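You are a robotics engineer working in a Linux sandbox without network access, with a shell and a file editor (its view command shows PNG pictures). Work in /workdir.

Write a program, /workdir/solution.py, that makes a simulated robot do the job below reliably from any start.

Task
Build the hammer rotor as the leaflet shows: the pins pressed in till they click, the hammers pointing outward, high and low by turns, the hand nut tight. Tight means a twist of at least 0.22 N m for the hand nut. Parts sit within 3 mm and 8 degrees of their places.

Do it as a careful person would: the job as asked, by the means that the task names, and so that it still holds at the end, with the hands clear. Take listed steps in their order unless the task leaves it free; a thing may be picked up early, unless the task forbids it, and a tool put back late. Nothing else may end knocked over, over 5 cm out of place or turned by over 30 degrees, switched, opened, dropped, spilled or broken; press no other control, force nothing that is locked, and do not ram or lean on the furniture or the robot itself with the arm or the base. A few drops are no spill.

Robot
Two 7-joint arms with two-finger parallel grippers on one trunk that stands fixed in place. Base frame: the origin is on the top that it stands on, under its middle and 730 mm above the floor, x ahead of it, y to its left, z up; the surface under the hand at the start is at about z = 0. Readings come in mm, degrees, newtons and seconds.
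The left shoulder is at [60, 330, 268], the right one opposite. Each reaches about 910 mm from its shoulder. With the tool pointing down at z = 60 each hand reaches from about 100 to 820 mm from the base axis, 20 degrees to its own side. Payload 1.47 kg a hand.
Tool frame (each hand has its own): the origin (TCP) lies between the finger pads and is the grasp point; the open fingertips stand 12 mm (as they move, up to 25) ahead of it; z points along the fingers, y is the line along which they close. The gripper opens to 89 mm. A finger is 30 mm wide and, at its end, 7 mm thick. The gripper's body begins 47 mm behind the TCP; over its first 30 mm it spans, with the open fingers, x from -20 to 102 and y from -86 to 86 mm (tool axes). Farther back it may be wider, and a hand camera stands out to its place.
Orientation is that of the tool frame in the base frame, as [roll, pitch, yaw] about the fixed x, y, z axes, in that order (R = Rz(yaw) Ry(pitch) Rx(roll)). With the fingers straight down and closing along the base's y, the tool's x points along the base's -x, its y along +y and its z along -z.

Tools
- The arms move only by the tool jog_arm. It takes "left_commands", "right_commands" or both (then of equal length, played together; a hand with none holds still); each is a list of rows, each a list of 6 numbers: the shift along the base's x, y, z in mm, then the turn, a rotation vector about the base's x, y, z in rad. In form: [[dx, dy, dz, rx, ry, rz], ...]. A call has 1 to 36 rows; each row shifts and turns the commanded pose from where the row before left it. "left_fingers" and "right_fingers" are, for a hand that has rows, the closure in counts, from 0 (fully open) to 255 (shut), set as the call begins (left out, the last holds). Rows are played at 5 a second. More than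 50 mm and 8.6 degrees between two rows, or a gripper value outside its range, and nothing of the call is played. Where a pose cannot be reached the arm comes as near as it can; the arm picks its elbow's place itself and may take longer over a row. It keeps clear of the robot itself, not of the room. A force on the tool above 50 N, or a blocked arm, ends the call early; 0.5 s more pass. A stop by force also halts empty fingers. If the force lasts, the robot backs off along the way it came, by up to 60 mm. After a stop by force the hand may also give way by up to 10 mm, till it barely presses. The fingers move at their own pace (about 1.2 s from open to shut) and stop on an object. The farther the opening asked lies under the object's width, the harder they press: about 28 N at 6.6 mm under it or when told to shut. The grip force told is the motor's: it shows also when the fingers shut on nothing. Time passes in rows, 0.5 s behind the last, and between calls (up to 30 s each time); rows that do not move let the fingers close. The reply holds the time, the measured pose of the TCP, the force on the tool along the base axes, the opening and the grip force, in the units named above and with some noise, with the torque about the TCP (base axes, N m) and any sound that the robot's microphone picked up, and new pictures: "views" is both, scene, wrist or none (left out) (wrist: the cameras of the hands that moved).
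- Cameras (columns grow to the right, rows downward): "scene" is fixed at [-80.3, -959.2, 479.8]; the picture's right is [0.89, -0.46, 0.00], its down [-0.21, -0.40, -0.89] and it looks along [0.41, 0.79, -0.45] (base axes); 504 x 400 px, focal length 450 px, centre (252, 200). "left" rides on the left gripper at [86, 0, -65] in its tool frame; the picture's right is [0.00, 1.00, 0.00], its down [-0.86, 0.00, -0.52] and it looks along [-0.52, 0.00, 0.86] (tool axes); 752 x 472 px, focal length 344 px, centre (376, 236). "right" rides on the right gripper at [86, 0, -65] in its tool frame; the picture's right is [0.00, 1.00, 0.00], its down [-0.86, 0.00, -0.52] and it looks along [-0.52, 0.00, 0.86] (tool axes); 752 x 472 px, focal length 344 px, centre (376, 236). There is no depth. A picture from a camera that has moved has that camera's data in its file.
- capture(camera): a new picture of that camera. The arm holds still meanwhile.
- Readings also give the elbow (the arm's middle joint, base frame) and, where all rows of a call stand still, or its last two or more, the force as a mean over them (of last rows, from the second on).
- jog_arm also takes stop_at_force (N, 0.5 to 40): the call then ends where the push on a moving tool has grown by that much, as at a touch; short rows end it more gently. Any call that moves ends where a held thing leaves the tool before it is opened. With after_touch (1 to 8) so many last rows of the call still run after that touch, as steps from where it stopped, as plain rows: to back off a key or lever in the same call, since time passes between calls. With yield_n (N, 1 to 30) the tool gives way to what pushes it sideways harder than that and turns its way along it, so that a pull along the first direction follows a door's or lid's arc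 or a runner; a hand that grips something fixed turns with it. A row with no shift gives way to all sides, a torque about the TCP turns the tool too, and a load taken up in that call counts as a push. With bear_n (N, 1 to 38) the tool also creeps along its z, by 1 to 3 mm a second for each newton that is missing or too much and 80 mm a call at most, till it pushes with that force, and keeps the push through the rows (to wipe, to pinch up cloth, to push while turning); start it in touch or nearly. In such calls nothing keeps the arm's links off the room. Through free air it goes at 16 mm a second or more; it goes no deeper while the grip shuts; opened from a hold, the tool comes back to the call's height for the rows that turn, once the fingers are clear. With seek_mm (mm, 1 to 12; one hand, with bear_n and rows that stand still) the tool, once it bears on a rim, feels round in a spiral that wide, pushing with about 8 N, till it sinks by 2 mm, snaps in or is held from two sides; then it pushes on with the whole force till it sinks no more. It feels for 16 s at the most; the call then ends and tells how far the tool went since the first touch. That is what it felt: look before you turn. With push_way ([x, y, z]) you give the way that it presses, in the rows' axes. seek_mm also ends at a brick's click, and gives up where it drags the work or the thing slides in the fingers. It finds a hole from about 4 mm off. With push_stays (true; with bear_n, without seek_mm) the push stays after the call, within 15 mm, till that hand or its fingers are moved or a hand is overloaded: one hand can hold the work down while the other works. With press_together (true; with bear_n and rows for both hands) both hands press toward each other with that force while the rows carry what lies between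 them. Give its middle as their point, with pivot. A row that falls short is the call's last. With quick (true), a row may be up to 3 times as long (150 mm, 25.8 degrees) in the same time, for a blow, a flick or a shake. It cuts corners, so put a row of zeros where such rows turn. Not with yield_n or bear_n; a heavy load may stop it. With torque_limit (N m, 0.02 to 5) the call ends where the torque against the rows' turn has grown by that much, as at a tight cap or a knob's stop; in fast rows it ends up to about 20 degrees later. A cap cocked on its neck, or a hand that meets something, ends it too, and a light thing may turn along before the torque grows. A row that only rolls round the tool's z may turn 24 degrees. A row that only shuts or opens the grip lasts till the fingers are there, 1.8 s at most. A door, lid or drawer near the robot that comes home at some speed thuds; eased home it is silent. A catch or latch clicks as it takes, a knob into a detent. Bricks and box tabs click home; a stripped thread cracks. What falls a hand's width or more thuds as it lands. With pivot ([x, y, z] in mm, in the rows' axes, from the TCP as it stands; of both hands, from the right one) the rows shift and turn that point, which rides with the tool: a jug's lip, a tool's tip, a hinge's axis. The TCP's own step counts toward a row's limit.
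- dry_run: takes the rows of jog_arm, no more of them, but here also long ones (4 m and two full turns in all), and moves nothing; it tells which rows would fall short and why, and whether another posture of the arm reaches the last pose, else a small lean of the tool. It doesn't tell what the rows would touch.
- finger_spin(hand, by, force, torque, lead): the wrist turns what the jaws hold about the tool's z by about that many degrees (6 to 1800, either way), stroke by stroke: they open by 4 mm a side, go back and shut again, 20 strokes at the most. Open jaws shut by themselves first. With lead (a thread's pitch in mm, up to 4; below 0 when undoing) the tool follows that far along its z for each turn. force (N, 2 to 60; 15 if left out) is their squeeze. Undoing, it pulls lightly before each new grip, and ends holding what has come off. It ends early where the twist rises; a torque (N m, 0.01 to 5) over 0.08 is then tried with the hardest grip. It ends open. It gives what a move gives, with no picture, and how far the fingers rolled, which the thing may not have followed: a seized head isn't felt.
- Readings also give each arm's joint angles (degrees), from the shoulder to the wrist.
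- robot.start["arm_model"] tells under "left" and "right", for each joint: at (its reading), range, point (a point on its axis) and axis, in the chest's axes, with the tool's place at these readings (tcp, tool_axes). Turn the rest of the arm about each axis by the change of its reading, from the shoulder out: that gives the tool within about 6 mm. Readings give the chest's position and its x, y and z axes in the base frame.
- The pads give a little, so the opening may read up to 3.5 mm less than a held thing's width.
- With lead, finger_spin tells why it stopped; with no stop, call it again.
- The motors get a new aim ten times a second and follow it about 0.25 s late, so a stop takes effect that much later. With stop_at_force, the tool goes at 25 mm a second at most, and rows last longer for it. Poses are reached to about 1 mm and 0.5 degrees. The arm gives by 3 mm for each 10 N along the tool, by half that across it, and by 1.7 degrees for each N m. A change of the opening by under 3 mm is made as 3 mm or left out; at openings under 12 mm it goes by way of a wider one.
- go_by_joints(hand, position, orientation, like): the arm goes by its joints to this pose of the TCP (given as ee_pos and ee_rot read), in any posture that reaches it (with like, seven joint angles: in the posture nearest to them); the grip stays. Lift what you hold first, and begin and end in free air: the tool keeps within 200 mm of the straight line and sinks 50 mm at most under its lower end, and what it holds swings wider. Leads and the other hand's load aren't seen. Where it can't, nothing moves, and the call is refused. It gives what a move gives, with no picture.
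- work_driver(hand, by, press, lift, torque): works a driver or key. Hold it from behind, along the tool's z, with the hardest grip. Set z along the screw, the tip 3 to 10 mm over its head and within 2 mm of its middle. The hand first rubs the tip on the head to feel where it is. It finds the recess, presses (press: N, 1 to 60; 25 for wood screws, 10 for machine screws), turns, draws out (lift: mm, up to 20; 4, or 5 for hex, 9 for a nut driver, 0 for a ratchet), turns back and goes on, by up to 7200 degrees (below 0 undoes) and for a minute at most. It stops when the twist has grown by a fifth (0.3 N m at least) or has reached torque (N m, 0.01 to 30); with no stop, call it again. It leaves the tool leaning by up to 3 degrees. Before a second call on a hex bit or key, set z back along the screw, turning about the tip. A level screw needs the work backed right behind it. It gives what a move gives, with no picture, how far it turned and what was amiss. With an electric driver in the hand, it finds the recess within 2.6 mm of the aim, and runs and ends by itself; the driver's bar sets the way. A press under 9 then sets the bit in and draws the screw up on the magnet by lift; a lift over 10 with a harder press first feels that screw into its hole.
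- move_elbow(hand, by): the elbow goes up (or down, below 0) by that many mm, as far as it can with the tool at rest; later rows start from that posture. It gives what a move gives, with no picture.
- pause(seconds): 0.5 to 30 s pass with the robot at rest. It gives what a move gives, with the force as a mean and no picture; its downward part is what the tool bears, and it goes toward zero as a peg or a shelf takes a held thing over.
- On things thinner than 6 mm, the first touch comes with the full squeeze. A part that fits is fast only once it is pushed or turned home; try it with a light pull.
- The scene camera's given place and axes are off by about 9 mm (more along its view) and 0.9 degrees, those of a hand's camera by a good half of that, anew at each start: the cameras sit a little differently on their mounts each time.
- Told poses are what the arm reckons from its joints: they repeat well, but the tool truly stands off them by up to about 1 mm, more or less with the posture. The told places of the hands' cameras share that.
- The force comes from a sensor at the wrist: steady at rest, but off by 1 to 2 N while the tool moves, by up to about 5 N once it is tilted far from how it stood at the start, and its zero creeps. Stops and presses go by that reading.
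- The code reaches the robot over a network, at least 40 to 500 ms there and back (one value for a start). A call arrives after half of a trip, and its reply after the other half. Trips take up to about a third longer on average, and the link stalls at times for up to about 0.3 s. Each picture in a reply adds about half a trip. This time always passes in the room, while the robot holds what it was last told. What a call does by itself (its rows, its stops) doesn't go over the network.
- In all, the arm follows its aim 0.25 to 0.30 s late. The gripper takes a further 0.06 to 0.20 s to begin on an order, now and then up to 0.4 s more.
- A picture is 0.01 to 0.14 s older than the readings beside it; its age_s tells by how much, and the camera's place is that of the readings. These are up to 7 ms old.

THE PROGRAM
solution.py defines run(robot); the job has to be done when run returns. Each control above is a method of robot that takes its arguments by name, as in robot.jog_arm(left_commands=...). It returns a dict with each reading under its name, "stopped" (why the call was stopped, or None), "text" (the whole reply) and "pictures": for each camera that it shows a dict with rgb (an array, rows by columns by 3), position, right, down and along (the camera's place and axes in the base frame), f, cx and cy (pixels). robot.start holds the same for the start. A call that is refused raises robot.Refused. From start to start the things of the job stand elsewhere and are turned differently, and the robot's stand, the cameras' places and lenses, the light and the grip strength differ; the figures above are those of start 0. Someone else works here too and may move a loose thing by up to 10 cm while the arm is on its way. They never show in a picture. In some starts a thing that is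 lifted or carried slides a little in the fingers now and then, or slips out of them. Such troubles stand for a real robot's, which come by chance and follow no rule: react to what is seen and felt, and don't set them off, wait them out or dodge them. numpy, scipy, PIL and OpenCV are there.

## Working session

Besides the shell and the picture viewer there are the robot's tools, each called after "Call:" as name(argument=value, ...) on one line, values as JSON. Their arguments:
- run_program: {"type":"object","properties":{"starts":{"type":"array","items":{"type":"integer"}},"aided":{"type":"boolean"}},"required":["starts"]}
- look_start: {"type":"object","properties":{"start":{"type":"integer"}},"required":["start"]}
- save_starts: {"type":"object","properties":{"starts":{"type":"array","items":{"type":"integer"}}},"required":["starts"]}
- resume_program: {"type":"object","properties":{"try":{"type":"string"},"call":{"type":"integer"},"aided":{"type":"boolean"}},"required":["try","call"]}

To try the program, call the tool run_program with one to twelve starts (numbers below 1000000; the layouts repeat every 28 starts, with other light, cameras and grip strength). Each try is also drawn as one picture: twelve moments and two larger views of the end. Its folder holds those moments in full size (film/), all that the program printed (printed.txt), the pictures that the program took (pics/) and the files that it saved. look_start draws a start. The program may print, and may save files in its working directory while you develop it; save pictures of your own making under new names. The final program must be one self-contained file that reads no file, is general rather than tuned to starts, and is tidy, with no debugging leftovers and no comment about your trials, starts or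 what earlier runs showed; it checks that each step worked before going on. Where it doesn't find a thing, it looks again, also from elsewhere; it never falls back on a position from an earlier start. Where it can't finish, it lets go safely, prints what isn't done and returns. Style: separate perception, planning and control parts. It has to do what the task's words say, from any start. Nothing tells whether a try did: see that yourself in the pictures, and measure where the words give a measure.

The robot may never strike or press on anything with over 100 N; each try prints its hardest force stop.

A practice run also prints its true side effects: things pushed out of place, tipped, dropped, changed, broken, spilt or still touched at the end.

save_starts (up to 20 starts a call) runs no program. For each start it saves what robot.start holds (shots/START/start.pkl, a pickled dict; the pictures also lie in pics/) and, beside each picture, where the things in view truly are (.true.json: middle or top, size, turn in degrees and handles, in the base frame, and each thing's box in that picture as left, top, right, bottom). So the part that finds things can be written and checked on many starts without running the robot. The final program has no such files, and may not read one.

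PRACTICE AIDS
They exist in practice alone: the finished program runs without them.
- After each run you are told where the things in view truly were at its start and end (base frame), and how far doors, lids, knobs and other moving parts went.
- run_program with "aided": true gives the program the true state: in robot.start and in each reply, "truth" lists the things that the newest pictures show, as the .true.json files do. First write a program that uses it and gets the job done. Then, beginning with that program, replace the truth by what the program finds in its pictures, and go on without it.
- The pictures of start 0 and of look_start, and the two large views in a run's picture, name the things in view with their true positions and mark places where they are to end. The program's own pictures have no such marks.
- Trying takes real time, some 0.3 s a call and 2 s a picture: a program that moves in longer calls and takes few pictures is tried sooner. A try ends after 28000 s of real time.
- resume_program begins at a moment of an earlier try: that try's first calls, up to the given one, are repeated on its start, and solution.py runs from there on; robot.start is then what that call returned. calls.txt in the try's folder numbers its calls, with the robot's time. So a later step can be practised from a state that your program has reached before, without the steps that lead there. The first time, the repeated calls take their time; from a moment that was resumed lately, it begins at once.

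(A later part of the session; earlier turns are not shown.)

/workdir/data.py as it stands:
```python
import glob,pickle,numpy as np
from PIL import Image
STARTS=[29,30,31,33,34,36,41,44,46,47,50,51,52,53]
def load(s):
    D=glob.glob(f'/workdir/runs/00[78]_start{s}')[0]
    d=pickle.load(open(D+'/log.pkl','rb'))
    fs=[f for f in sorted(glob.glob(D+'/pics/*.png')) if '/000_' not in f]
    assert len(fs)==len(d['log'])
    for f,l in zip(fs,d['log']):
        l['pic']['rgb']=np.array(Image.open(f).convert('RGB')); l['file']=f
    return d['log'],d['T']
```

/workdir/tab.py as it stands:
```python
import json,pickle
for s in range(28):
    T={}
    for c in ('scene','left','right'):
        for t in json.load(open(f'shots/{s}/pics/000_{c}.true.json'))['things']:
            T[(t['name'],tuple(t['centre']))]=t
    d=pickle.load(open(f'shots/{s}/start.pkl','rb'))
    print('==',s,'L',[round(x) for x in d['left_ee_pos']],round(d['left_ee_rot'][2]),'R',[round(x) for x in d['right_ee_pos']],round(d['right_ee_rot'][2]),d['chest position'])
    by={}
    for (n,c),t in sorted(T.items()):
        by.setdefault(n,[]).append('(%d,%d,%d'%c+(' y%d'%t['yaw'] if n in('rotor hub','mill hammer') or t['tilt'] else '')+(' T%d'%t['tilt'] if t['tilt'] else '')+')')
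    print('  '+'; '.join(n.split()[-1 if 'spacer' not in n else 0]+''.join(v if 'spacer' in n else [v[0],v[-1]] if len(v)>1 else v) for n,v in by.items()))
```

```bash
cd /workdir && cat src/30_planning.py
```

```text
# ======================================================================================
# Planning: what stands where, the order of work, reach, grasps and routes
# ======================================================================================

PIN_FOOT = 4.0


@dataclass(eq=False)
class Seat:
    """A place on the rotor for one part, in the hub's frame."""
    shape: Shape
    pose: Pose
    label: str


def leaflet_steps():
    """The seats of each step of the leaflet; hammers lie high and low by turns."""
    def on_pin(k, shape, foot, label, outward=0.0):
        x, y, _ = (PIN_CIRCLE + outward) * level(90 * k)
        return Seat(shape, upright(x, y, foot - shape.bottom, 90 * k), f"{label} {k + 1}")

    steps = [[], [], [], []]
    for k in range(4):
        lower, upper = (SHORT, LONG) if k % 2 else (LONG, SHORT)
        shelf = FLANGE_TOP + 2 * lower.top
        steps[0].append(on_pin(k, PIN, PIN_FOOT, "pin"))
        steps[1].append(on_pin(k, lower, FLANGE_TOP, "lower spacer"))
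        steps[2].append(on_pin(k, HAMMER, shelf, "hammer", HAMMER_HOLE))
        steps[3].append(on_pin(k, upper, shelf + 2 * HAMMER.top, "upper spacer"))
    foot = BOSS_TOP
    for shape in (DISC, WASHER, NUT):
        steps.append([Seat(shape, upright(0, 0, foot - shape.bottom), shape.name)])
        foot += 2 * shape.top
    return [sorted(step, key=lambda seat: seat.pose.p[2]) for step in steps]


class World:
    """What is known to stand on the table."""

    def __init__(self, shoulders):
        self.fixtures = [Thing(TRUNK, upright(0, 0, 0))] + [Thing(ARM_FOOT, upright(x, y, 0)) for x, y, _ in shoulders]
        self.parts = []
        self.rotor = None
        self.survey = None

    def things(self, but=()):
        return [thing for thing in (*self.fixtures, *self.parts, self.rotor) if thing and thing not in but]

    def floors(self):
        return [thing for thing in self.fixtures if thing.shape in (BOARD, RAILS, PEDESTAL)]

    def obstacles(self, but=()):
        return self.things([*but, *self.floors()])

    def loose(self, shape):
        return [part for part in self.parts if part.shape is shape]

    def floor_gap(self, thing):
        return min(thing.surface()[:, 2].min(), gap(thing, self.floors()))

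    def add_to_rotor(self, shape, pose):
        self.rotor.shape = Group("rotor", [*self.rotor.shape.members, Thing(shape, pose)])


class Kinematics:
    """Model of one arm, for postures with the elbow up."""

    def __init__(self, model, chest):
        self.zero, self.limits = np.radians(model["at"]), np.array(model["range"], float)
        self.points, self.axes = chest.out(model["point"]), np.array([unit(chest.R @ axis) for axis in model["axis"]])
        self.tool = chest @ Pose(np.array(model["tcp"]), np.array(model["tool_axes"]).T)
        self.shoulder = self.points[0]

    def chain(self, angles):
        """The tool's pose and each joint's place and axis at joint angles in rad."""
        link, points, axes = upright(0, 0, 0), [], []
        for point, axis, angle in zip(self.points, self.axes, angles - self.zero):
            points.append(link.out(point))
            axes.append(link.R @ axis)
            R = turn(axis * angle)
            link = link @ Pose(point - R @ point, R)
        return link @ self.tool, np.array(points), np.array(axes)

    def bearing(self, point):
        return heading(point - self.shoulder)

    def radius(self, point):
        return length((point - self.shoulder)[:2])

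    def solve(self, tool):
        """Joint angles for a tool pose, and whether they reach it."""
        side, bearing = np.sign(self.axes[0, 2]), self.bearing(tool.out([0, 0, -240]))
        angles = np.radians([side * bearing, -5, 0, 120, 0, 65, side * wrap(bearing - tool.yaw)])
        for _ in range(25):
            pose, points, axes = self.chain(angles)
            miss = np.concatenate([(tool.p - pose.p) / 300, cv2.Rodrigues(tool.R @ pose.R.T)[0].ravel()])
            if np.abs(miss).max() < 2e-3:
                break
            slopes = np.vstack([np.cross(axes, pose.p - points).T / 300, axes.T]) * [1, 1, 0, 1, 1, 1, 1]
            step = slopes.T @ np.linalg.solve(slopes @ slopes.T + 1e-3 * np.eye(6), miss)
            angles += step * min(1.0, 0.5 / np.abs(step).max())
        angles = np.degrees(angles)
        angles[6] = wrap(angles[6])
        return angles, np.abs(miss).max() < 2e-3

    def posture(self, tool, fixtures=()):
        """Joint angles for a tool pose, or None if they come near a limit or the forearm near a fixture."""
        angles, reached = self.solve(tool)
        margins = np.array([10, 5, 0, 4, 10, 10, 14])
        if (not reached or angles[3] < 33 or abs(angles[4]) > 100 or angles[5] < 12
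                or np.any(angles < self.limits[:, 0] + margins) or np.any(angles > self.limits[:, 1] - margins)):
            return None
        points = self.chain(np.radians(angles))[1]
        links = np.vstack([np.linspace(points[3], points[4], 8), tool.out([[0, 0, -250], [0, 0, -200]])])
        clear = [links[:, 2].min()] + [thing.distance(links).min() for thing in fixtures if thing.shape is LEAFLET]
        return angles if min(clear) > 85 else None

    def roll_between(self, start, goal):
        """Swing of the tool's axis, and the roll about it that keeps the last joint off its ends."""
        lean = swing(start.R[:, 2], goal.R[:, 2])
        roll = heading(((turn(lean) @ start.R).T @ goal.R)[:, 0])
        change = self.solve(goal)[0] - self.solve(start)[0]
        wanted = np.sign(self.axes[6] @ self.tool.R[:, 2]) * (change[6] - change[0])
        return lean, wanted + wrap(roll - wanted)


def line(start, goal, step=40.0):
    """Poses on the straight way from start to goal, one for each row."""
    twist = np.concatenate([goal.p - start.p, rotvec_of(goal.R @ start.R.T)])
    count = max(1, math.ceil(length(twist[:3]) / step), math.ceil(length(twist[3:]) / 0.1))
    return [start.twisted(twist * k / count) for k in range(1, count + 1)]


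def sweep(kinematics, start, goal, round_shoulder):
    """Poses from start to goal, straight or on an arc round the shoulder, rolling the way the wrist allows."""
    lean, roll = kinematics.roll_between(start, goal)
    ends = np.array([[kinematics.radius(pose.p), kinematics.bearing(pose.p), pose.p[2]] for pose in (start, goal)])
    way = length(goal.p - start.p) + round_shoulder * 0.3 * ends[:, 0].max() * math.radians(np.ptp(ends[:, 1]))
    count = max(1, math.ceil(way / 42), math.ceil(math.hypot(roll, math.degrees(length(lean))) / 8.2))
    poses = []
    for share in np.arange(1, count + 1) / count:
        radius, bearing, z = ends[0] + share * (ends[1] - ends[0])
        place = (np.append((kinematics.shoulder + radius * level(bearing))[:2], z) if round_shoulder
                 else start.p + share * (goal.p - start.p))
        poses.append(Pose(place, turn(lean * share) @ start.R @ about_z(roll * share)))
    return poses


def hand_shape(opening, load=None):
    gripper = gripper_shape(round(opening))
    return Group("hand", [Thing(gripper, upright(0, 0, 0)), load]) if load else gripper


def route(world, kinematics, start, goal, hand):
    """A free way for a hand shape: up as far as needed, across, and down. None if there is none."""
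    things = world.things()
    room = min(14.0, *(gap(Thing(hand, pose), things) - 1 for pose in (start, goal)))
    low, high = sorted((start.p[2], goal.p[2]))
    heights = sorted({low, high, *(z for z in (130, 170, 210, 260, 330, 380) if z > low)})
    for height, round_shoulder in itertools.product(heights, (False, True)):
        first, last = (pose.at_height(max(pose.p[2], height)) for pose in (start, goal))
        across = sweep(kinematics, first, last, round_shoulder)
        poses = line(start, first) * (first.p[2] > start.p[2] + 0.1) + across + line(last, goal) * (last.p[2] > goal.p[2] + 0.1)
        fine = (pose for a, b in zip([start] + poses, poses) for pose in line(a, b, 22))
        if (all(gap(Thing(hand, pose), things, 15) >= room for pose in fine)
                and all(kinematics.posture(pose, world.fixtures) is not None for pose in across[::-2])):
            return poses
    return None


def side_up(shape, pose):
    """The same resting pose with the part's z upward, where both its faces are alike."""
    flip = pose.R[2, 2] < 0 and shape not in (DISC, NUT)
    return Pose(pose.p, pose.R @ about_x(180)) if flip else pose


# Width of each part between the pads, and how far below its top the fingertips reach.
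GRIPS = {PIN: (10, 28), LONG: (19.5, 17), SHORT: (19.5, 8), HAMMER: (22, 6.5),
         DISC: (35.5, 12), WASHER: (34, 4), NUT: (40, 11)}
FLOOR_ROOM = 1.2
HOVER = 70.0


@dataclass(eq=False)
class Grasp:
    """A tool pose on a part; inhand is the part's pose in the tool frame."""
    tool: Pose
    inhand: Pose
    width: float
    cost: float = 0.0
    opening: float = 0.0

    @property
    def hover(self):
        return self.tool @ upright(0, 0, -HOVER)


def straight_grasps(part):
    """Grasps along the part's axis, from which it can go straight onto the rotor."""
    shape, pose = part.shape, side_up(part.shape, part.pose)
    if pose.R[2, 2] < math.cos(math.radians(50)):
        return
    width, depth = GRIPS[shape]
    height = shape.top - depth + fingertip(width)
    if shape is HAMMER:
        choices = [(pose @ upright(0, 0, 0, end), -9, yaw) for end in (0, 180) for yaw in (0, 180)]
    elif pose.tilt > 12:
        uphill = pose @ upright(0, 0, 0, heading(pose.R[2]))
        choices = [(uphill, shift, yaw) for shift in (0, 4, 7) for yaw in (0, 180)]
    else:
        choices = [(pose, 0, yaw) for yaw in range(0, 360, 15)]
    for (frame, shift, yaw), lift in itertools.product(choices, (0, 1.3)):
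        tool = frame @ Pose(np.array([shift, 0, height + lift]), about_z(yaw) @ FINGERS_DOWN)
        yield Grasp(tool, tool.inverse() @ frame, width, 3 * lift)


def closing_lines(shape, pose):
    """Yields the level lines along which a part can be pinched: direction, width and points of contact."""
    axis, solid = pose.R[:, 2], shape.solids[0]
    if shape is HAMMER:
        for k in range(3):
            if abs(pose.R[2, k]) < 0.3:
                spans = [[0] if j == k else np.linspace(-1, 1, 7) * min(solid.high[j], 8) for j in range(3)]
                yield from ((side * pose.R[:, k], 2 * solid.high[k], list(itertools.product(*spans))) for side in (1, -1))
        return
    spine = np.linspace(solid.z0, solid.z1, 15)[:, None] * UP
    if pose.tilt < 5:
        yield from ((level(yaw), GRIPS[shape][0], spine) for yaw in range(0, 360, 15))
        return
    yield from ((side * unit(np.cross(axis, UP)), GRIPS[shape][0], spine) for side in (1, -1))
    if pose.tilt > 80:
        yield from ((side * level(heading(axis)), 2 * shape.top, circle(0.7 * solid.radius, 16)[0]) for side in (1, -1))


def leaning_grasps(world, part):
    """Grasps with the tool leaning about the line of closing, as deep as the floor allows."""
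    shape, pose = part.shape, side_up(part.shape, part.pose)
    floors = [thing for thing in world.floors() if thing.distance(pose.p) < 70]
    for closing, width, contacts in closing_lines(shape, pose):
        contacts, tip = pose.out(contacts), fingertip(width)
        sideways = unit(np.cross(closing, UP))
        plumb = np.column_stack([-sideways, closing, np.cross(closing, sideways)])
        tips = np.array(list(itertools.product(np.linspace(-PAD_HALF_WIDTH, PAD_HALF_WIDTH, 13),
                                               np.array([-1, 1]) * (width / 2 + 5), [tip, tip - 6])))
        for lean, shift in itertools.product(range(-50, 51, 5), (-22, 0, 22) if shape is PIN else range(-12, 13, 3)):
            R = plumb @ about_y(lean)
            tool = Pose(contacts.mean(0) + shift * sideways - tip * R[:, 2], R)
            sinks = np.arange(8, -12, -0.5) if shape is not DISC else np.array([5.5 - 15.5 * abs(R[2, 0])])
            trials = tool.out(tips) - sinks[:, None, None] * UP
            room = np.min([trials[..., 2]] + [floor.distance(trials) for floor in floors], axis=(0, 2))
            tool = tool.raised(-sinks[np.argmax(room > FLOOR_ROOM)])
            x, _, z = tool.into(contacts).T
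            held = np.clip(np.minimum(PAD_HALF_WIDTH - np.abs(x), tip - z) / 3, 0, 1).mean() * (2.5 if shape is PIN else 1)
            if held > 0.3 and room.max() > FLOOR_ROOM:
                yield Grasp(tool, tool.inverse() @ pose, width, 25 * (1 - min(held, 0.8)) + (lean / 20) ** 2)


def fit_fingers(world, part, grasp):
    """The grasp with the opening that leaves most room, and dearer if that is little; None if too little."""
    if world.floor_gap(Thing(hand_shape(grasp.width), grasp.tool)) < FLOOR_ROOM - 0.5:
        return None
    obstacles, options = world.obstacles([part]), []
    for play in (8.0, 4.0):
        hand = hand_shape(min(grasp.width + 2 * play, WIDEST))
        room = min(gap(Thing(hand, grasp.tool @ upright(0, 0, -back)), obstacles, 12) for back in (0, 25, HOVER))
        options.append((min(room, 1.5 * play), play))
        if room > 6:
            break
    room, play = max(options)
    return replace(grasp, cost=grasp.cost + 12 - room, opening=min(grasp.width + 2 * play, WIDEST)) if room > 2 else None


def entry_height(seat):
    """How far above its seat a part first meets the rotor."""
    tip = {PIN: FLANGE_TOP, DISC: SHAFT_TOP, WASHER: SHAFT_TOP, NUT: SHAFT_TOP}.get(seat.shape, PIN_FOOT + 2 * PIN.top)
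    return tip - (seat.pose.p[2] + seat.shape.bottom)


def over_seat(tool, seat):
    return tool.raised(entry_height(seat) + 14)


def choose_spin(world, kinematics, seat, inhand, wrist):
    """The turn of a held part about its axis that suits the hand best at the seat; None if none does."""
    hand, options = hand_shape(GRIPS[seat.shape][0] + 10), []
    for spin in range(0, 360, {HAMMER: 360, DISC: 90}.get(seat.shape, 10)):
        tool = world.rotor.pose @ seat.pose @ upright(0, 0, 0, spin) @ inhand.inverse()
        angles = kinematics.posture(tool, world.fixtures)
        if angles is not None:
            outward = world.rotor.pose.R @ (seat.pose.p * [1, 1, 0]) / PIN_CIRCLE
            cost = abs(angles[6] - wrist) / 100 + max(abs(angles[6]) - 135, 0) / 8 - 3 * outward @ tool.R[:, 0]
            options.append((cost, spin, tool))
    best = (math.inf, None)
    for cost, spin, tool in sorted(options, key=lambda option: option[0]):
        if cost >= best[0]:
            break
        room = gap(Thing(hand, tool), world.obstacles([] if seat.pose.p[:2].any() else [world.rotor]), 8) if (
            not seat.pose.p[:2].any()) else gap(Thing(hand, tool.raised(3)), world.obstacles(), 4)
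        cost += max(4 - room, 0)
        if room > 2 and cost < best[0] and kinematics.posture(over_seat(tool, seat).raised(10), world.fixtures) is not None:
            best = (cost, spin)
    return best[1]


def reachable(world, kinematics, grasp):
    """Joint angles at the grasp if the arm can also come in and lift off; else None."""
    angles = kinematics.posture(grasp.tool, world.fixtures)
    ways = (grasp.hover, grasp.tool.raised(40))
    if angles is None or any(kinematics.posture(pose, world.fixtures) is None for pose in ways):
        return None
    return angles


def plan_fetch(world, hands, part, seat):
    """Yields (hand, grasp), best first, with which the part can be taken straight to its seat."""
    options = []
    for grasp in straight_grasps(part):
        if grasp := fit_fingers(world, part, grasp):
            for hand in hands:
                if (angles := hand.kinematics.posture(grasp.tool, world.fixtures)) is not None:
                    strain = max(abs(angles[6]) - 120, 0) / 10 + abs(angles[6] - hand.angles[6]) / 90
                    strain += hand.kinematics.radius(part.pose.p) / 40 + 3 * hand.parked
                    options.append((grasp.cost + strain, hand, grasp, angles[6]))
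    refused = dict.fromkeys(hands, 0)
    for _, hand, grasp, wrist in sorted(options, key=lambda option: option[0]):
        if refused[hand] < 4 and reachable(world, hand.kinematics, grasp) is not None:
            if choose_spin(world, hand.kinematics, seat, grasp.inhand, wrist) is not None:
                yield hand, grasp
            else:
                refused[hand] += 1


# How far from upright a part may be let go and still come to rest on its face.
TIPPING = {SHORT: 40, HAMMER: 25, WASHER: 40, NUT: 30, DISC: 5, LONG: 0, PIN: 0}


def best_release(shape, inhand, width):
    """How to set a held part down: cost, the tool's lean, the part's height, and whether it ends upright."""
    fingers, options = finger_shape(width).surface, []
    exact = math.degrees(math.atan2(inhand.R[0, 2], -inhand.R[2, 2]))
    for lean in (*range(-55, 56, 5), wrap(exact, 180)):
        R = FINGERS_DOWN @ about_y(lean)
        pose = side_up(shape, Pose(np.zeros(3), R @ inhand.R))
        stands = pose.R[2, 2] > 0 and pose.tilt < TIPPING[shape] + 1.5
        if abs(lean) <= 56 and (stands or pose.tilt > 86):
            foot = -pose.out(shape.surface)[:, 2].min()
            fall = max(0.0, 0.8 - ((fingers - inhand.p) @ R[2]).min() - foot)
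            if fall < (3.0 if TIPPING[shape] or not stands else 0.8):
                options.append((2 * fall + pose.tilt / 10 * stands + (lean / 25) ** 2, lean, foot + fall, stands))
    return min(options, key=lambda option: option[0] + 100 * (not option[3]), default=None)


def free_spots(world, kinematics, shape, near, but=()):
    """Places with room to set a part down and to take it up again, the handiest first."""
    if shape is PIN:
        for rack in (thing for thing in world.fixtures if thing.shape is SOCKETS):
            for point in rack.pose.out([(x, y, BOARD_TOP) for x, y in SOCKET_PLACES]):
                if all(part.distance(point + 20 * UP) > 8 for part in world.parts if part not in but):
                    yield point
        return
    points = np.append(kinematics.shoulder[:2], 0) + grid(560, 20)
    points = points[(points[:, 0] > 190) & (np.linalg.norm(points[:, :2] - kinematics.shoulder[:2], axis=1) > 270)]
    room = np.full(len(points), 90.0)
    for thing in world.things(but):
        if thing.shape is BOARD:
            beyond = (np.abs(thing.pose.into(points)[:, :2]) - BOARD.solids[0].high[:2]).max(1)
            points[beyond < 0, 2] = BOARD_TOP
            room = np.minimum(room, np.abs(beyond) + 15)
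        else:
            room = np.minimum(room, thing.distance(points * [1, 1, 0] + 14 * UP) - 40 * (thing is world.rotor))
    cost = np.linalg.norm(points - near, axis=1) + 0.5 * np.linalg.norm(points - world.rotor.pose.p, axis=1) - 6 * room
    taken = []
    for k in np.argsort(cost):
        point = points[k]
        if (room[k] > shape.extent + 28 and all(length(point - other) > 45 for other in taken)
                and (point[2] > 0 or world.survey.is_bare(point, shape.extent + 15))):
            taken.append(point)
            yield point


def plan_set_down(world, kinematics, load, width, start, but=()):
    """Yields tool poses at which a held part rests on a free spot."""
    if not (release := best_release(load.shape, load.pose, width)):
        return
    _, lean, height, stands = release
    hand, wrist = hand_shape(width + 16), kinematics.solve(start)[0][6]
    spots = free_spots(world, kinematics, load.shape if stands or load.shape is not PIN else HAMMER, start.p, but)
    for spot in itertools.islice(spots, 8):
        options = []
        for yaw in range(0, 360, 15):
            R = about_z(yaw) @ FINGERS_DOWN @ about_y(lean)
            tool = Pose(spot + height * UP - R @ load.pose.p, R)
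            if (angles := kinematics.posture(tool, world.fixtures)) is not None:
                options.append((abs(angles[4]) / 20 + abs(angles[5] - 80) / 25 + abs(angles[6] - wrist) / 90
                                + max(abs(angles[6]) - 120, 0) / 10, tool))
        for _, tool in sorted(options, key=lambda option: option[0]):
            ways = (tool, tool.raised(40), tool @ upright(0, 0, -40))
            if (all(gap(Thing(hand, pose), world.obstacles(but), 10) > 6 for pose in ways)
                    and reachable(world, kinematics, Grasp(tool, load.pose, width)) is not None):
                yield tool


def plan_restage(world, hands, part):
    """Yields (hand, grasp), best first, with which the part can be set down better than it lies."""
    options = []
    for grasp in leaning_grasps(world, part):
        if release := best_release(part.shape, grasp.inhand, grasp.width):
            for hand in hands:
                outward = level(hand.kinematics.bearing(part.pose.p))
                wrist = hand.kinematics.radius(grasp.tool.out([0, 0, -247]))
                strain = 6 * abs(np.cross(outward, grasp.tool.R[:, 2])[2]) + ((wrist - 450) / 150) ** 2
                if 170 < wrist < 725:
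                    options.append((grasp.cost + release[0] + 100 * (not release[3]) + strain, hand, grasp))
    for _, hand, grasp in sorted(options, key=lambda option: option[0]):
        if reachable(world, hand.kinematics, grasp) is not None and (grasp := fit_fingers(world, part, grasp)):
            load = Thing(part.shape, grasp.inhand)
            if next(plan_set_down(world, hand.kinematics, load, grasp.width, grasp.tool, [part]), None):
                yield hand, grasp


def plan_views(world, kinematics, point, distance, count, slant=30, skew=0):
    """Up to count tool poses from which the hand camera sees a point, from sides as different as can be."""
    options, hand = [], hand_shape(WIDEST)
    for bearing in range(0, 360, 20):
        for extra, lean in ((0, 0), (0, 20), (15, 0), (20, -25)):
            camera = point + distance * about_z(bearing) @ about_y(slant + extra) @ UP
            R = about_z(bearing + 180 + skew) @ about_y(lean) @ FINGERS_DOWN
            tool = Pose(camera - R @ HAND_CAMERA, R)
            angles = kinematics.posture(tool, world.fixtures)
            if (angles is not None and abs(angles[6]) < 150 and gap(Thing(hand, tool), world.things(), 25) > 22
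                    and not any(thing.hides([point + 10 * UP], camera)[0] for thing in world.fixtures)):
                options.append((bearing, angles[6], extra + abs(lean), tool))
                break
    chosen = []
    while options and len(chosen) < count:
        best = max(options, key=lambda option: min([abs(wrap(option[0] - other[0])) for other in chosen] + [110])
                   - option[2] - abs(option[1]) / 10)
        chosen.append(best)
        options.remove(best)
    return [option[3] for option in sorted(chosen, key=lambda option: option[1])]


def survey_poses(kinematics):
    """Tool poses, high above everything, from which one hand sees its half of the table."""
    side = np.sign(kinematics.shoulder[1])
    for x, y, yaw, lean in ((330, 590, 180, 22), (500, 520, 180, 22), (330, 330, 180, 22), (500, 260, 180, 22),
                            (640, 190, 180 + 60 * side, 0), (650, 110, 180 + 90 * side, 28),
                            (490, 60, 180, 22), (290, 90, 180, 22)):
        R = about_z(yaw) @ about_y(lean) @ FINGERS_DOWN
        yield Pose(np.array([x, side * y, 440.0]) - R @ HAND_CAMERA, R)


def rest_pose(kinematics):
    bearing = 55 * np.sign(kinematics.shoulder[1])
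    return Pose(kinematics.shoulder + 330 * level(bearing), about_z(bearing + 180) @ FINGERS_DOWN).at_height(335)
```

```bash
cd /workdir && cat src/40_control.py; cat dev.py; cat ed.py
```

```text
# ======================================================================================
# Control: moving one hand, gripping, feeling and looking
# ======================================================================================

class Mishap(Exception):
    """A step did not go as meant; it may be tried again."""


class Hand:
    """One arm with its gripper and camera. aim is the commanded pose, pose the measured one."""

    def __init__(self, robot, side):
        self.robot, self.side = robot, side
        chest = Pose(np.array(robot.start["chest position"]), np.array(robot.start["chest axes"]).T)
        self.kinematics = Kinematics(robot.start["arm_model"][side], chest)
        self.mount = Mount()
        self.load = None
        self.parked = False
        self.read(robot.start)
        self.aim = self.pose

    def read(self, reply):
        self.reply = reply
        self.pose = Pose(np.array(reply[f"{self.side}_ee_pos"], float),
                         Rotation.from_euler("xyz", reply[f"{self.side}_ee_rot"], degrees=True).as_matrix())
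        self.angles = np.array(reply[f"{self.side}_joint angles"])
        self.force = np.array(reply[f"{self.side}_force"])
        self.torque = np.array(reply[f"{self.side}_torque"])
        self.opening = reply[f"{self.side}_grip_width"]
        self.stopped = reply["stopped"]

    def heard(self, sound):
        return sound in self.reply["text"].lower()

    def rows(self, poses):
        return [[*map(float, b.p - a.p), *map(float, rotvec_of(b.R @ a.R.T))] for a, b in zip([self.aim] + poses, poses)]

    def play(self, poses, opening=None, **options):
        """Moves through the poses, one a row; returns whether it got to their end without a stop."""
        if opening is not None:
            options[f"{self.side}_fingers"] = round(255 * (1 - min(max(opening / WIDEST, 0), 1)))
        self.parked = False
        for first in range(0, len(poses), 36):
            batch = poses[first:first + 36]
            way = unit(batch[-1].p - self.aim.p)
            self.read(self.robot.jog_arm(**{f"{self.side}_commands": self.rows(batch)}, **options))
            self.aim = batch[-1]
            if self.stopped:
                self.aim = self.aim.shifted(way * (way @ (self.pose.p - self.aim.p)))
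            self.follow_reading(trust=1.0 if "bear_n" in options else 0.0 if self.stopped else 0.2)
            if self.stopped:
                return False
        return True

    def follow_reading(self, trust):
        """Draws the reckoned aim toward the measured pose, wholly where the arm fell short of it."""
        miss = np.concatenate([self.pose.p - self.aim.p, rotvec_of(self.pose.R @ self.aim.R.T)])
        short = length(miss[:3]) > 3 or length(miss[3:]) > 0.03
        self.aim = self.aim.twisted(miss * (1.0 if short else trust))

    def can_play(self, poses):
        """Asks the robot whether the arm can follow the poses."""
        sparse = poses[::-max(3, len(poses) // 30 + 1)][::-1]
        return "fall short" not in self.robot.dry_run(**{f"{self.side}_commands": self.rows(sparse)})["text"]

    def move(self, goal, step=25.0, **options):
        return self.play(line(self.aim, goal, step), **options)

    def feel_to(self, goal, force, speed=20.0):
        """Moves until the push has grown by that force; returns whether it touched something."""
        return not self.move(goal, max(speed / 5, length(goal.p - self.aim.p) / 35), stop_at_force=force)

    def set_opening(self, opening):
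        fingers = round(255 * (1 - min(max(opening / WIDEST, 0), 1)))
        self.read(self.robot.jog_arm(**{f"{self.side}_commands": [[0.0] * 6], f"{self.side}_fingers": fingers}))

    def look(self):
        self.read(self.robot.jog_arm(**{f"{self.side}_commands": [[0.0] * 6]}, views="wrist"))
        return View(self.reply["pictures"][self.side], self.mount, self.pose, self.opening)

    def wait(self, seconds=0.5):
        self.read(self.robot.pause(seconds=seconds))

    def spin(self, **options):
        self.read(self.robot.finger_spin(hand=self.side, **options))
        self.aim = self.pose

    def raise_elbow(self):
        """Brings the elbow back up where it has drifted from the posture that the plans assume."""
        if abs(self.angles[2]) > 25 and (angles := self.kinematics.posture(self.pose)) is not None:
            self.read(self.robot.go_by_joints(
                hand=self.side, position=self.aim.p.tolist(), like=angles.tolist(),
                orientation=Rotation.from_matrix(self.aim.R).as_euler("xyz", degrees=True).tolist()))
            self.follow_reading(0.3)


import glob,sys,time
from data import *
for f in sorted(glob.glob('/workdir/src/*.py')): exec(compile(open(f).read(),f,'exec'),globals())
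np.set_printoptions(precision=2,suppress=True,linewidth=200)
def mkview(l,mounts):
    h=l['h']; r=l['read']
    return View(l['pic'],mounts[h],Pose(np.array(r[h+'_ee_pos']),Rotation.from_euler('xyz',r[h+'_ee_rot'],degrees=True).as_matrix()),r[h+'_grip_width'])
def draw(view,things,centre=None,r=100,size=400,blockers=(),gain=1.3):
    if centre is None: c=np.array([376,236]); w,h=376,236; k=size/752
    else: c=view.project(np.array(centre,float)).round(); w=h=r; k=size/(2*r)
    M=np.array([[k,0,-k*(c[0]-w)],[0,k,-k*(c[1]-h)]],float)
    im=cv2.warpAffine(np.clip(view.rgb*gain,0,255).astype('uint8'),M,(int(2*w*k),int(2*h*k)),flags=cv2.INTER_CUBIC)
    for t in things:
        _,px,_=view.outline(t.shape,t.pose,[b for b in blockers if b is not t])
        for p in px@M[:,:2].T+M[:,2]: cv2.circle(im,tuple(np.round(p).astype(int).tolist()),1 if k>1.5 else 0,(0,255,0),-1)
    return im
def save(ims,cols,f='v/a.png'):
    ims=list(ims)
    while len(ims)%cols: ims.append(ims[0]*0)
    Image.fromarray(np.vstack([np.hstack(ims[i:i+cols]) for i in range(0,len(ims),cols)])).save('/workdir/'+f)
def loadcal(s):
    import os
    L,T=load(s); M={h:Mount() for h in('left','right')}
    for l in L: l['v']=mkview(l,M)
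    f=f'/workdir/v/cal{s}.pkl'
    if os.path.exists(f):
        for h,(p,R,k) in pickle.load(open(f,'rb')).items(): M[h].error=Pose(p,R); M[h].known=k
    else:
        for h in M:
            ls=[l for l in L if l['tag']=='calib' and l['h']==h]
            t=[t for t in ls[-1]['truth'] if t['name']=='rotor hub'][0]
            ls=[l for l in ls if l['truth'][0]['centre']==t['centre']]
            g=upright(*t['centre'][:2],0,t['yaw'])
            ls+=[l for l in L if l['tag']=='survey' and l['h']==h and l['truth'][0]['centre']==t['centre'] and len(l['v'].outline(HUB,g)[0])>220 and hub_in_view(l['v'],g).quality>.6]
            t0=time.time(); p=calibrate([l['v'] for l in ls],upright(*t['centre'][:2],0,t['yaw']))
            if p is None: print(s,h,len(ls),M[h].error.p,np.degrees(rotvec_of(M[h].error.R)),None if p is None else (p.p[:2]-t['centre'][:2],round(wrap(p.yaw-t['yaw']),2),np.array([judge([l['v']],HUB,p).quality for l in ls])),round(time.time()-t0,1))
        pickle.dump({h:(M[h].error.p,M[h].error.R,M[h].known) for h in M},open(f,'wb'))
    return L,T
SH={'hammer pin':PIN,'long spacer':LONG,'short spacer':SHORT,'mill hammer':HAMMER,'rotor disc':DISC,'rotor washer':WASHER,'hand nut':NUT,'rotor hub':HUB}
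def world(s):
    N={v.name:v for v in globals().values() if isinstance(v,Shape)}
    return [Thing(N[n],Pose(p,R)) for n,p,R in pickle.load(open(f'/workdir/v/world{s}.pkl','rb'))]
def sub(f,a,b):
    f='/workdir/src/'+f; s=open(f).read(); assert a in s,(f,a); open(f,'w').write(s.replace(a,b))
def between(f,a,b,new):
    f='/workdir/src/'+f; s=open(f).read(); i=s.index(a); j=s.index(b,i+1) if b else len(s); open(f,'w').write(s[:i]+new+s[j:])
```

View /workdir/start0/pics/000_scene.png

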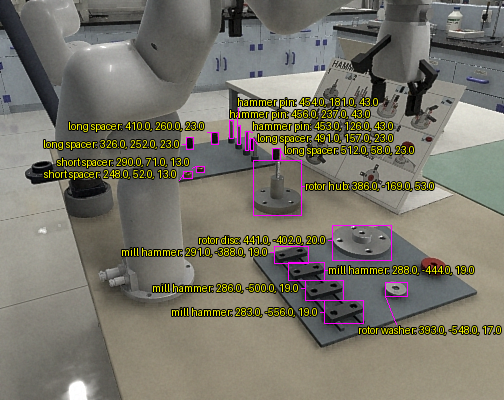

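```bash
cd /workdir && python3 tab.py | head -70; cat t5.py; cat data.py; ls runs; ls start0/pics
```

```text
== 0 L [382, 86, 354] 180 R [557, -320, 250] 180 [-0.1, 0.1, 268.2]
  pin(453,126,43)(456,237,43); long(326,252,23)(410,260,23)(491,157,23)(512,58,23); hammer(283,-556,19 y-1)(291,-388,19 y-3); disc(441,-402,20); hub(386,-169,53 y-69); washer(393,-548,17); short(248,52,13)(290,71,13)
== 1 L [421, 193, 260] 180 R [446, -126, 274] 180 [0.0, 0.0, 268.1]
  pin(450,166,43)(450,334,43); nut(480,-434,16); long(394,297,23)(416,141,23)(488,190,23)(508,245,23); disc(366,-269,20); hub(364,-111,53 y111); washer(356,-421,17); short(184,151,5)(203,338,10 y-86 T90)(288,176,13)(293,376,10 y-146 T35)
== 2 L [415, 204, 318] -180 R [434, -161, 249] -180 [-0.1, 0.1, 268.0]
  pin(450,116,43)(450,284,43); long(365,338,10 y12 T90)(388,284,23)(489,218,23)(543,289,10 y90 T90); hammer(274,-333,19 y4)(286,-500,19 y6); disc(394,-293,20); hub(406,-124,53 y84); washer(394,-479,17); short(296,301,13)
== 3 L [411, 213, 251] 180 R [362, -149, 339] 180 [0.0, 0.2, 268.0]
  pin(450,334,43); long(416,168,23)(514,343,23)(531,168,10 y-96 T90)(533,273,10 y-98 T90); hammer(223,-273,19 y4)(236,-440,19 y6); disc(345,-314,20); hub(359,-87,53 y43); washer(344,-418,17); short(209,324,10 y59 T37)(237,194,13)(250,136,13)(284,201,13)
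== 4 L [427, 180, 306] -180 R [401, -231, 295] 180 [-0.2, -0.0, 268.2]
  pin(450,284,43); long(328,290,23)(402,310,23)(489,190,23)(546,115,10 y82 T90); hammer(257,-341,19 y12)(291,-505,19 y14); disc(390,-278,20); hub(437,-86,53 y-84); washer(395,-469,17); short(122,86,5)(233,200,13)(252,142,13)(275,87,13)
== 5 L [390, 39, 282] -180 R [230, -692, 276] -180 [0.0, 0.1, 268.0]
  pin(450,134,43); long(339,-95,10 y-5 T90)(416,154,23)(504,-11,23)(504,73,23); hammer(225,-495,19 y10)(254,-661,19 y12); disc(344,-452,20); hub(336,-295,53 y-178); washer(360,-628,17); short(178,-64,5)(210,87,10 y113 T41)(225,154,13)(269,179,9 y23 T27)
== 6 L [391, 507, 340] 180 R [461, 30, 274] -180 [-0.1, 0.1, 268.1]
  pin(450,478,43)(450,534,43); long(351,383,23)(367,539,23)(517,580,15)(537,384,10 y-94 T90); hammer(253,-174,19 y-9)(268,-63,19 y-8); disc(423,-45,20 y-58 T8); hub(396,207,53 y-27); washer(356,-230,17); short(166,388,5)(248,542,13)(258,496,13)(300,354,13)
== 7 L [397, 238, 308] -180 R [364, -146, 330] -180 [0.0, -0.0, 268.0]
  pin(400,334,43); long(266,158,23)(348,252,23)(365,301,23)(482,337,10 y-91 T90); hammer(221,-294,19 y7)(241,-461,19 y9); disc(402,-320,20); hub(301,-103,53 y-30); washer(348,-434,17); short(131,166,5)(175,248,13)(184,318,13)(245,286,13)
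== 8 L [431, 168, 282] -180 R [398, -236, 325] -180 [-0.0, 0.1, 268.1]
  pin(450,234,43); long(400,146,23)(500,234,23)(513,194,23)(517,297,10 y-9 T90); hammer(280,-379,19 y4)(293,-546,19 y6); disc(390,-345,20); hub(374,-124,53 y-58); washer(401,-524,17); short(110,20,5)(206,85,9 y-80 T27)(226,125,13)(301,266,13)
== 9 L [444, 130, 248] 180 R [350, -178, 328] 180 [-0.0, -0.0, 268.1]
  pin(450,234,43); long(320,227,23)(447,8,10 y0 T90)(512,240,23)(514,166,23); hammer(253,-527,19 y0)(260,-359,19 y-2); disc(412,-354,20); hub(351,-129,53 y-114); washer(364,-517,17); short(217,20,9 y-158 T25)(218,146,13)(252,211,13)(282,20,5)
== 10 L [525, 99, 275] -180 R [399, -234, 329] -180 [-0.3, -0.1, 268.0]
  pin(450,234,43); long(330,231,23)(407,185,23)(412,247,23)(495,74,23); hammer(219,-397,19 y10)(249,-563,19 y12); disc(340,-399,20); hub(378,-123,53 y-67); washer(355,-529,17); short(209,68,10 y130 T34)(217,185,13)(277,228,13)(291,47,13)
== 11 L [371, 124, 299] -180 R [441, -214, 319] 180 [0.0, 0.2, 268.1]
  pin(450,220,43)(454,164,43); long(320,241,23)(402,281,10 y175 T90)(482,209,23)(519,27,23); hammer(256,-384,19 y8)(281,-550,19 y10); disc(385,-343,20); hub(340,-94,53 y-13); washer(388,-520,17); short(184,89,5)(233,115,13)(289,156,13)
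== 12 L [400, 232, 339] 180 R [449, -111, 251] 180 [-0.1, 0.1, 268.2]
  pin(450,334,43); long(411,207,23)(483,401,10 y179 T90)(512,301,23)(513,167,23); hammer(224,-292,19 y12)(258,-457,19 y14); disc(393,-236,20); hub(409,-74,53 y-96); washer(363,-420,17); short(209,360,10 y117 T38)(219,318,13)(277,156,13)(288,297,13)
== 13 L [435, 158, 298] -180 R [429, -172, 248] -180 [-0.0, 0.1, 267.9]
  pin(450,334,43); long(386,264,23)(398,331,23)(401,154,23)(509,258,23); hammer(252,-431,19 y-11)(289,-267,19 y-13); disc(441,-322,20); hub(444,-95,53 y149); washer(362,-442,17); short(91,180,5)(118,121,5)(195,359,5)(298,117,10 y-5 T90)
== 14 L [382, 262, 308] 180 R [377, -106, 298] -180 [0.1, 0.2, 268.0]
  pin(450,334,43); long(343,203,23)(378,402,10 y-4 T90)(402,168,23)(545,143,10 y-89 T90); hammer(271,-267,19 y1)(274,-435,19 y3); disc(438,-257,20); hub(440,-74,53 y45); washer(384,-419,17); short(126,140,5)(208,251,10 y70 T32)(236,296,13)(306,376,10 y-115 T39)
== 15 L [375, 113, 328] -180 R [401, -233, 314] 180 [0.3, 0.1, 267.9]
  pin(450,178,43)(450,234,43); long(326,257,23)(360,214,23)(496,233,23)(538,67,10 y-91 T90); hammer(259,-499,19 y-6)(284,-333,19 y-8); disc(437,-339,20); hub(379,-170,53 y-38); washer(370,-501,17); short(118,186,5)(180,122,5)(283,257,13)
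== 16 L [528, 15, 283] -180 R [205, -703, 314] 180 [-0.0, -0.0, 268.1]
  pin(450,134,43); long(346,-67,23)(351,168,23)(505,24,23)(541,152,10 y87 T90); hammer(237,-657,19 y2)(237,-489,19 y0); disc(362,-534,20); hub(350,-272,53 y-104); washer(347,-643,17); short(141,-1,5)(188,20,5)(265,-83,10 y-8 T90)(299,101,13)
== 17 L [399, 235, 289] 180 R [386, -66, 356] 180 [0.1, 0.1, 268.0]
  pin(415,249,43)(415,305,43); long(361,202,23)(364,338,23)(448,123,23)(472,191,23); hammer(254,-401,19 y0)(260,-233,19 y-2); disc(434,-221,20); hub(419,-52,53 y-7); washer(364,-391,17); short(206,153,13)(208,207,13)(259,192,13)
== 18 L [397, 238, 316] -180 R [374, -115, 335] -180 [-0.0, 0.1, 267.8]
  pin(450,334,43); long(345,205,23)(426,111,10 y2 T90)(494,105,10 y-180 T90)(494,320,23); hammer(252,-270,19 y1)(257,-437,19 y3); disc(440,-250,20); hub(448,-25,53 y123); washer(366,-421,17); short(209,319,10 y23 T39)(225,161,13)(287,434,5)(307,125,10 y-178 T40)
== 19 L [426, 181, 309] -180 R [442, -138, 252] -180 [0.2, 0.0, 268.1]
  pin(400,334,43); long(438,288,23)(451,397,10 y2 T90)(460,104,10 y2 T90)(489,216,10 y-85 T90); hammer(230,-272,19 y1)(234,-440,19 y3); disc(407,-265,20); hub(410,-100,53 y-107); washer(344,-424,17); short(55,170,5)(113,205,5)(172,284,13)(253,327,13)
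== 20 L [425, 181, 272] -180 R [346, -184, 333] -180 [0.0, 0.1, 268.2]
  pin(450,284,43); long(381,163,23)(382,259,23)(507,247,23)(545,92,10 y-96 T90); hammer(233,-301,19 y5)(248,-468,19 y7); disc(414,-276,20); hub(360,-93,53 y-102); washer(356,-444,17); short(96,180,5)(173,75,5)(224,235,13)(228,313,13)
== 21 L [404, 514, 358] 180 R [389, 42, 304] 180 [0.1, 0.0, 267.9]
  pin(450,534,43); long(315,561,23)(329,343,23)(396,334,23)(495,377,23); hammer(279,-85,19 y4)(291,-252,19 y6); disc(454,-27,19 y-132 T7); hub(437,174,53 y99); washer(400,-231,17); short(219,380,13)(233,341,13)(234,446,13)(272,520,13)
== 22 L [415, 204, 284] -180 R [428, -176, 304] -180 [-0.1, 0.0, 267.9]
  pin(450,334,43); long(308,398,10 y6 T90)(365,265,23)(408,346,23)(414,152,23); hammer(232,-293,19 y3)(240,-461,19 y5); disc(381,-238,19 y58 T7); hub(452,-28,53 y-120); washer(350,-441,17); short(190,219,5)(203,153,10 y81 T90)(245,343,13)(277,284,13)
== 23 L [444, 131, 254] 180 R [390, -250, 335] -180 [0.1, 0.2, 268.2]
  pin(454,227,43); long(316,222,23)(320,178,23)(395,224,23)(468,108,23); hammer(233,-418,19 y16)(280,-579,19 y18); disc(397,-324,19 y-47 T8); hub(392,-87,53 y-131); washer(382,-534,17); short(219,110,13)(236,273,13)(253,208,13)(267,34,10 y-10 T90)
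== 24 L [360, 154, 346] -180 R [406, -223, 286] 180 [0.1, 0.1, 267.9]
  pin(450,234,43); long(322,192,23)(434,-1,10 y-177 T90)(532,43,10 y84 T90)(542,264,10 y-82 T90); hammer(255,-376,19 y0)(256,-432,19 y-3); disc(400,-414,20); hub(355,-109,53 y-63); washer(366,-529,17); short(163,237,5)(174,28,5)(278,87,13)(284,172,13)
== 25 L [418, 199, 273] -180 R [419, -197, 302] 180 [-0.1, -0.0, 268.0]
  pin(130,101,43)(185,106,43); long(111,24,23)(114,188,10 y-175 T90)(180,153,23)(311,-1,23); hammer(690,-110,19 y90)(858,-109,19 y92); disc(679,5,20); hub(482,26,53 y177); washer(843,1,17); short(189,-283,5)(252,-102,13)(296,-103,13)
== 26 L [362, 151, 333] -180 R [333, -206, 347] -180 [0.0, 0.1, 268.0]
  pin(456,220,43); long(323,228,23)(361,277,10 y173 T90)(430,96,23)(513,250,23); hammer(279,-541,19 y1)(283,-373,19 y-1); disc(455,-388,20); hub(399,-85,53 y-169); washer(390,-529,17); short(122,92,5)(181,63,5)(226,228,13)(281,120,13)
== 27 L [397, 238, 294] -180 R [446, -124, 285] 180 [-0.1, 0.3, 268.0]
  pin(462,120,43)(462,288,43); long(340,260,23)(353,315,23)(385,271,23)(421,176,23); hammer(284,-489,19 y2)(285,-321,19 y0); disc(430,-361,20); hub(385,-144,53 y-49); washer(394,-476,17); short(206,322,5)
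from dev import *
import json
for s in map(int,sys.argv[1:]):
    L,T=loadcal(s)
    for c in ('scene','left','right'): T+=json.load(open(f'shots/{s%28}/pics/000_{c}.true.json'))['things']
    T+=[t for l in L for t in l['truth']]
    M={h:Mount() for h in('left','right')}
    t0=time.time(); hp=find_hub(Survey([mkview(l,M) for l in L if l['tag']=='survey'],(0,-800),(960,800))); t1=time.time()
    sv=Survey([l['v'] for l in L if l['tag']=='survey'],(0,-800),(960,800))
    fx=find_boards(sv); t2=time.time(); fx+=find_leaflet(sv); t3=time.time()
    print(s,'hub',(hp.p-T[0]['centre'])[:2].round(),[(f.shape.name[:4],f.pose.p[:2].round().tolist(),round(f.pose.yaw)) for f in fx if f.shape not in (BOARD,PEDESTAL)])
    oth=[Thing(HUB,hp)]; out=''
    for sh,n in PART_COUNTS.items():
        F=find_parts(sv,sh,fx,oth,n+1); oth+=F[:n]
        e=[]
        for f in F[:n]:
            c=[t for t in T if SH.get(t['name']) is sh and length(f.pose.p-t['centre'])<25]
            e.append((length(f.pose.p-c[0]['centre']),abs(f.pose.tilt-c[0]['tilt'])) if c else (np.nan,np.nan))
        e=np.array(e+[(0,0)])
        out+=' %s%d q%.2f%s e%.1f/%d%s|'%(sh.name.split()[-1][:3] if 'spacer' not in sh.name else sh.name[:2],len(F[:n]),min([f.q for f in F[:n]]+[1]),'(%.2f)'%F[n].q if len(F)>n else '',*np.nanmax(e,0),'?'*int(np.isnan(e[:,0]).sum()))
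    print('  ',out,'t',np.diff([t0,t1,t2,t3,time.time()]).round())
    pickle.dump([(t.shape.name,t.pose.p,t.pose.R) for t in fx+oth],open(f'v/world{s}.pkl','wb'))
    if s==30: save([draw(sv.views[i],fx+oth,size=752) for i in (2,3,7,8)],2)
import glob,pickle,numpy as np
from PIL import Image
STARTS=[29,30,31,33,34,36,41,44,46,47,50,51,52,53]
def load(s):
    D=glob.glob(f'/workdir/runs/00[78]_start{s}')[0]
    d=pickle.load(open(D+'/log.pkl','rb'))
    fs=[f for f in sorted(glob.glob(D+'/pics/*.png')) if '/000_' not in f]
    assert len(fs)==len(d['log'])
    for f,l in zip(fs,d['log']):
        l['pic']['rgb']=np.array(Image.open(f).convert('RGB')); l['file']=f
    return d['log'],d['T']
003_start25
004_start0
005_start0
006_start0
007_start29
007_start53
008_start30
008_start31
008_start33
008_start34
008_start36
008_start41
008_start44
008_start46
008_start47
008_start50
008_start51
008_start52
000_left.json
000_left.png
000_right.json
000_right.png
000_scene.json
000_scene.png
```

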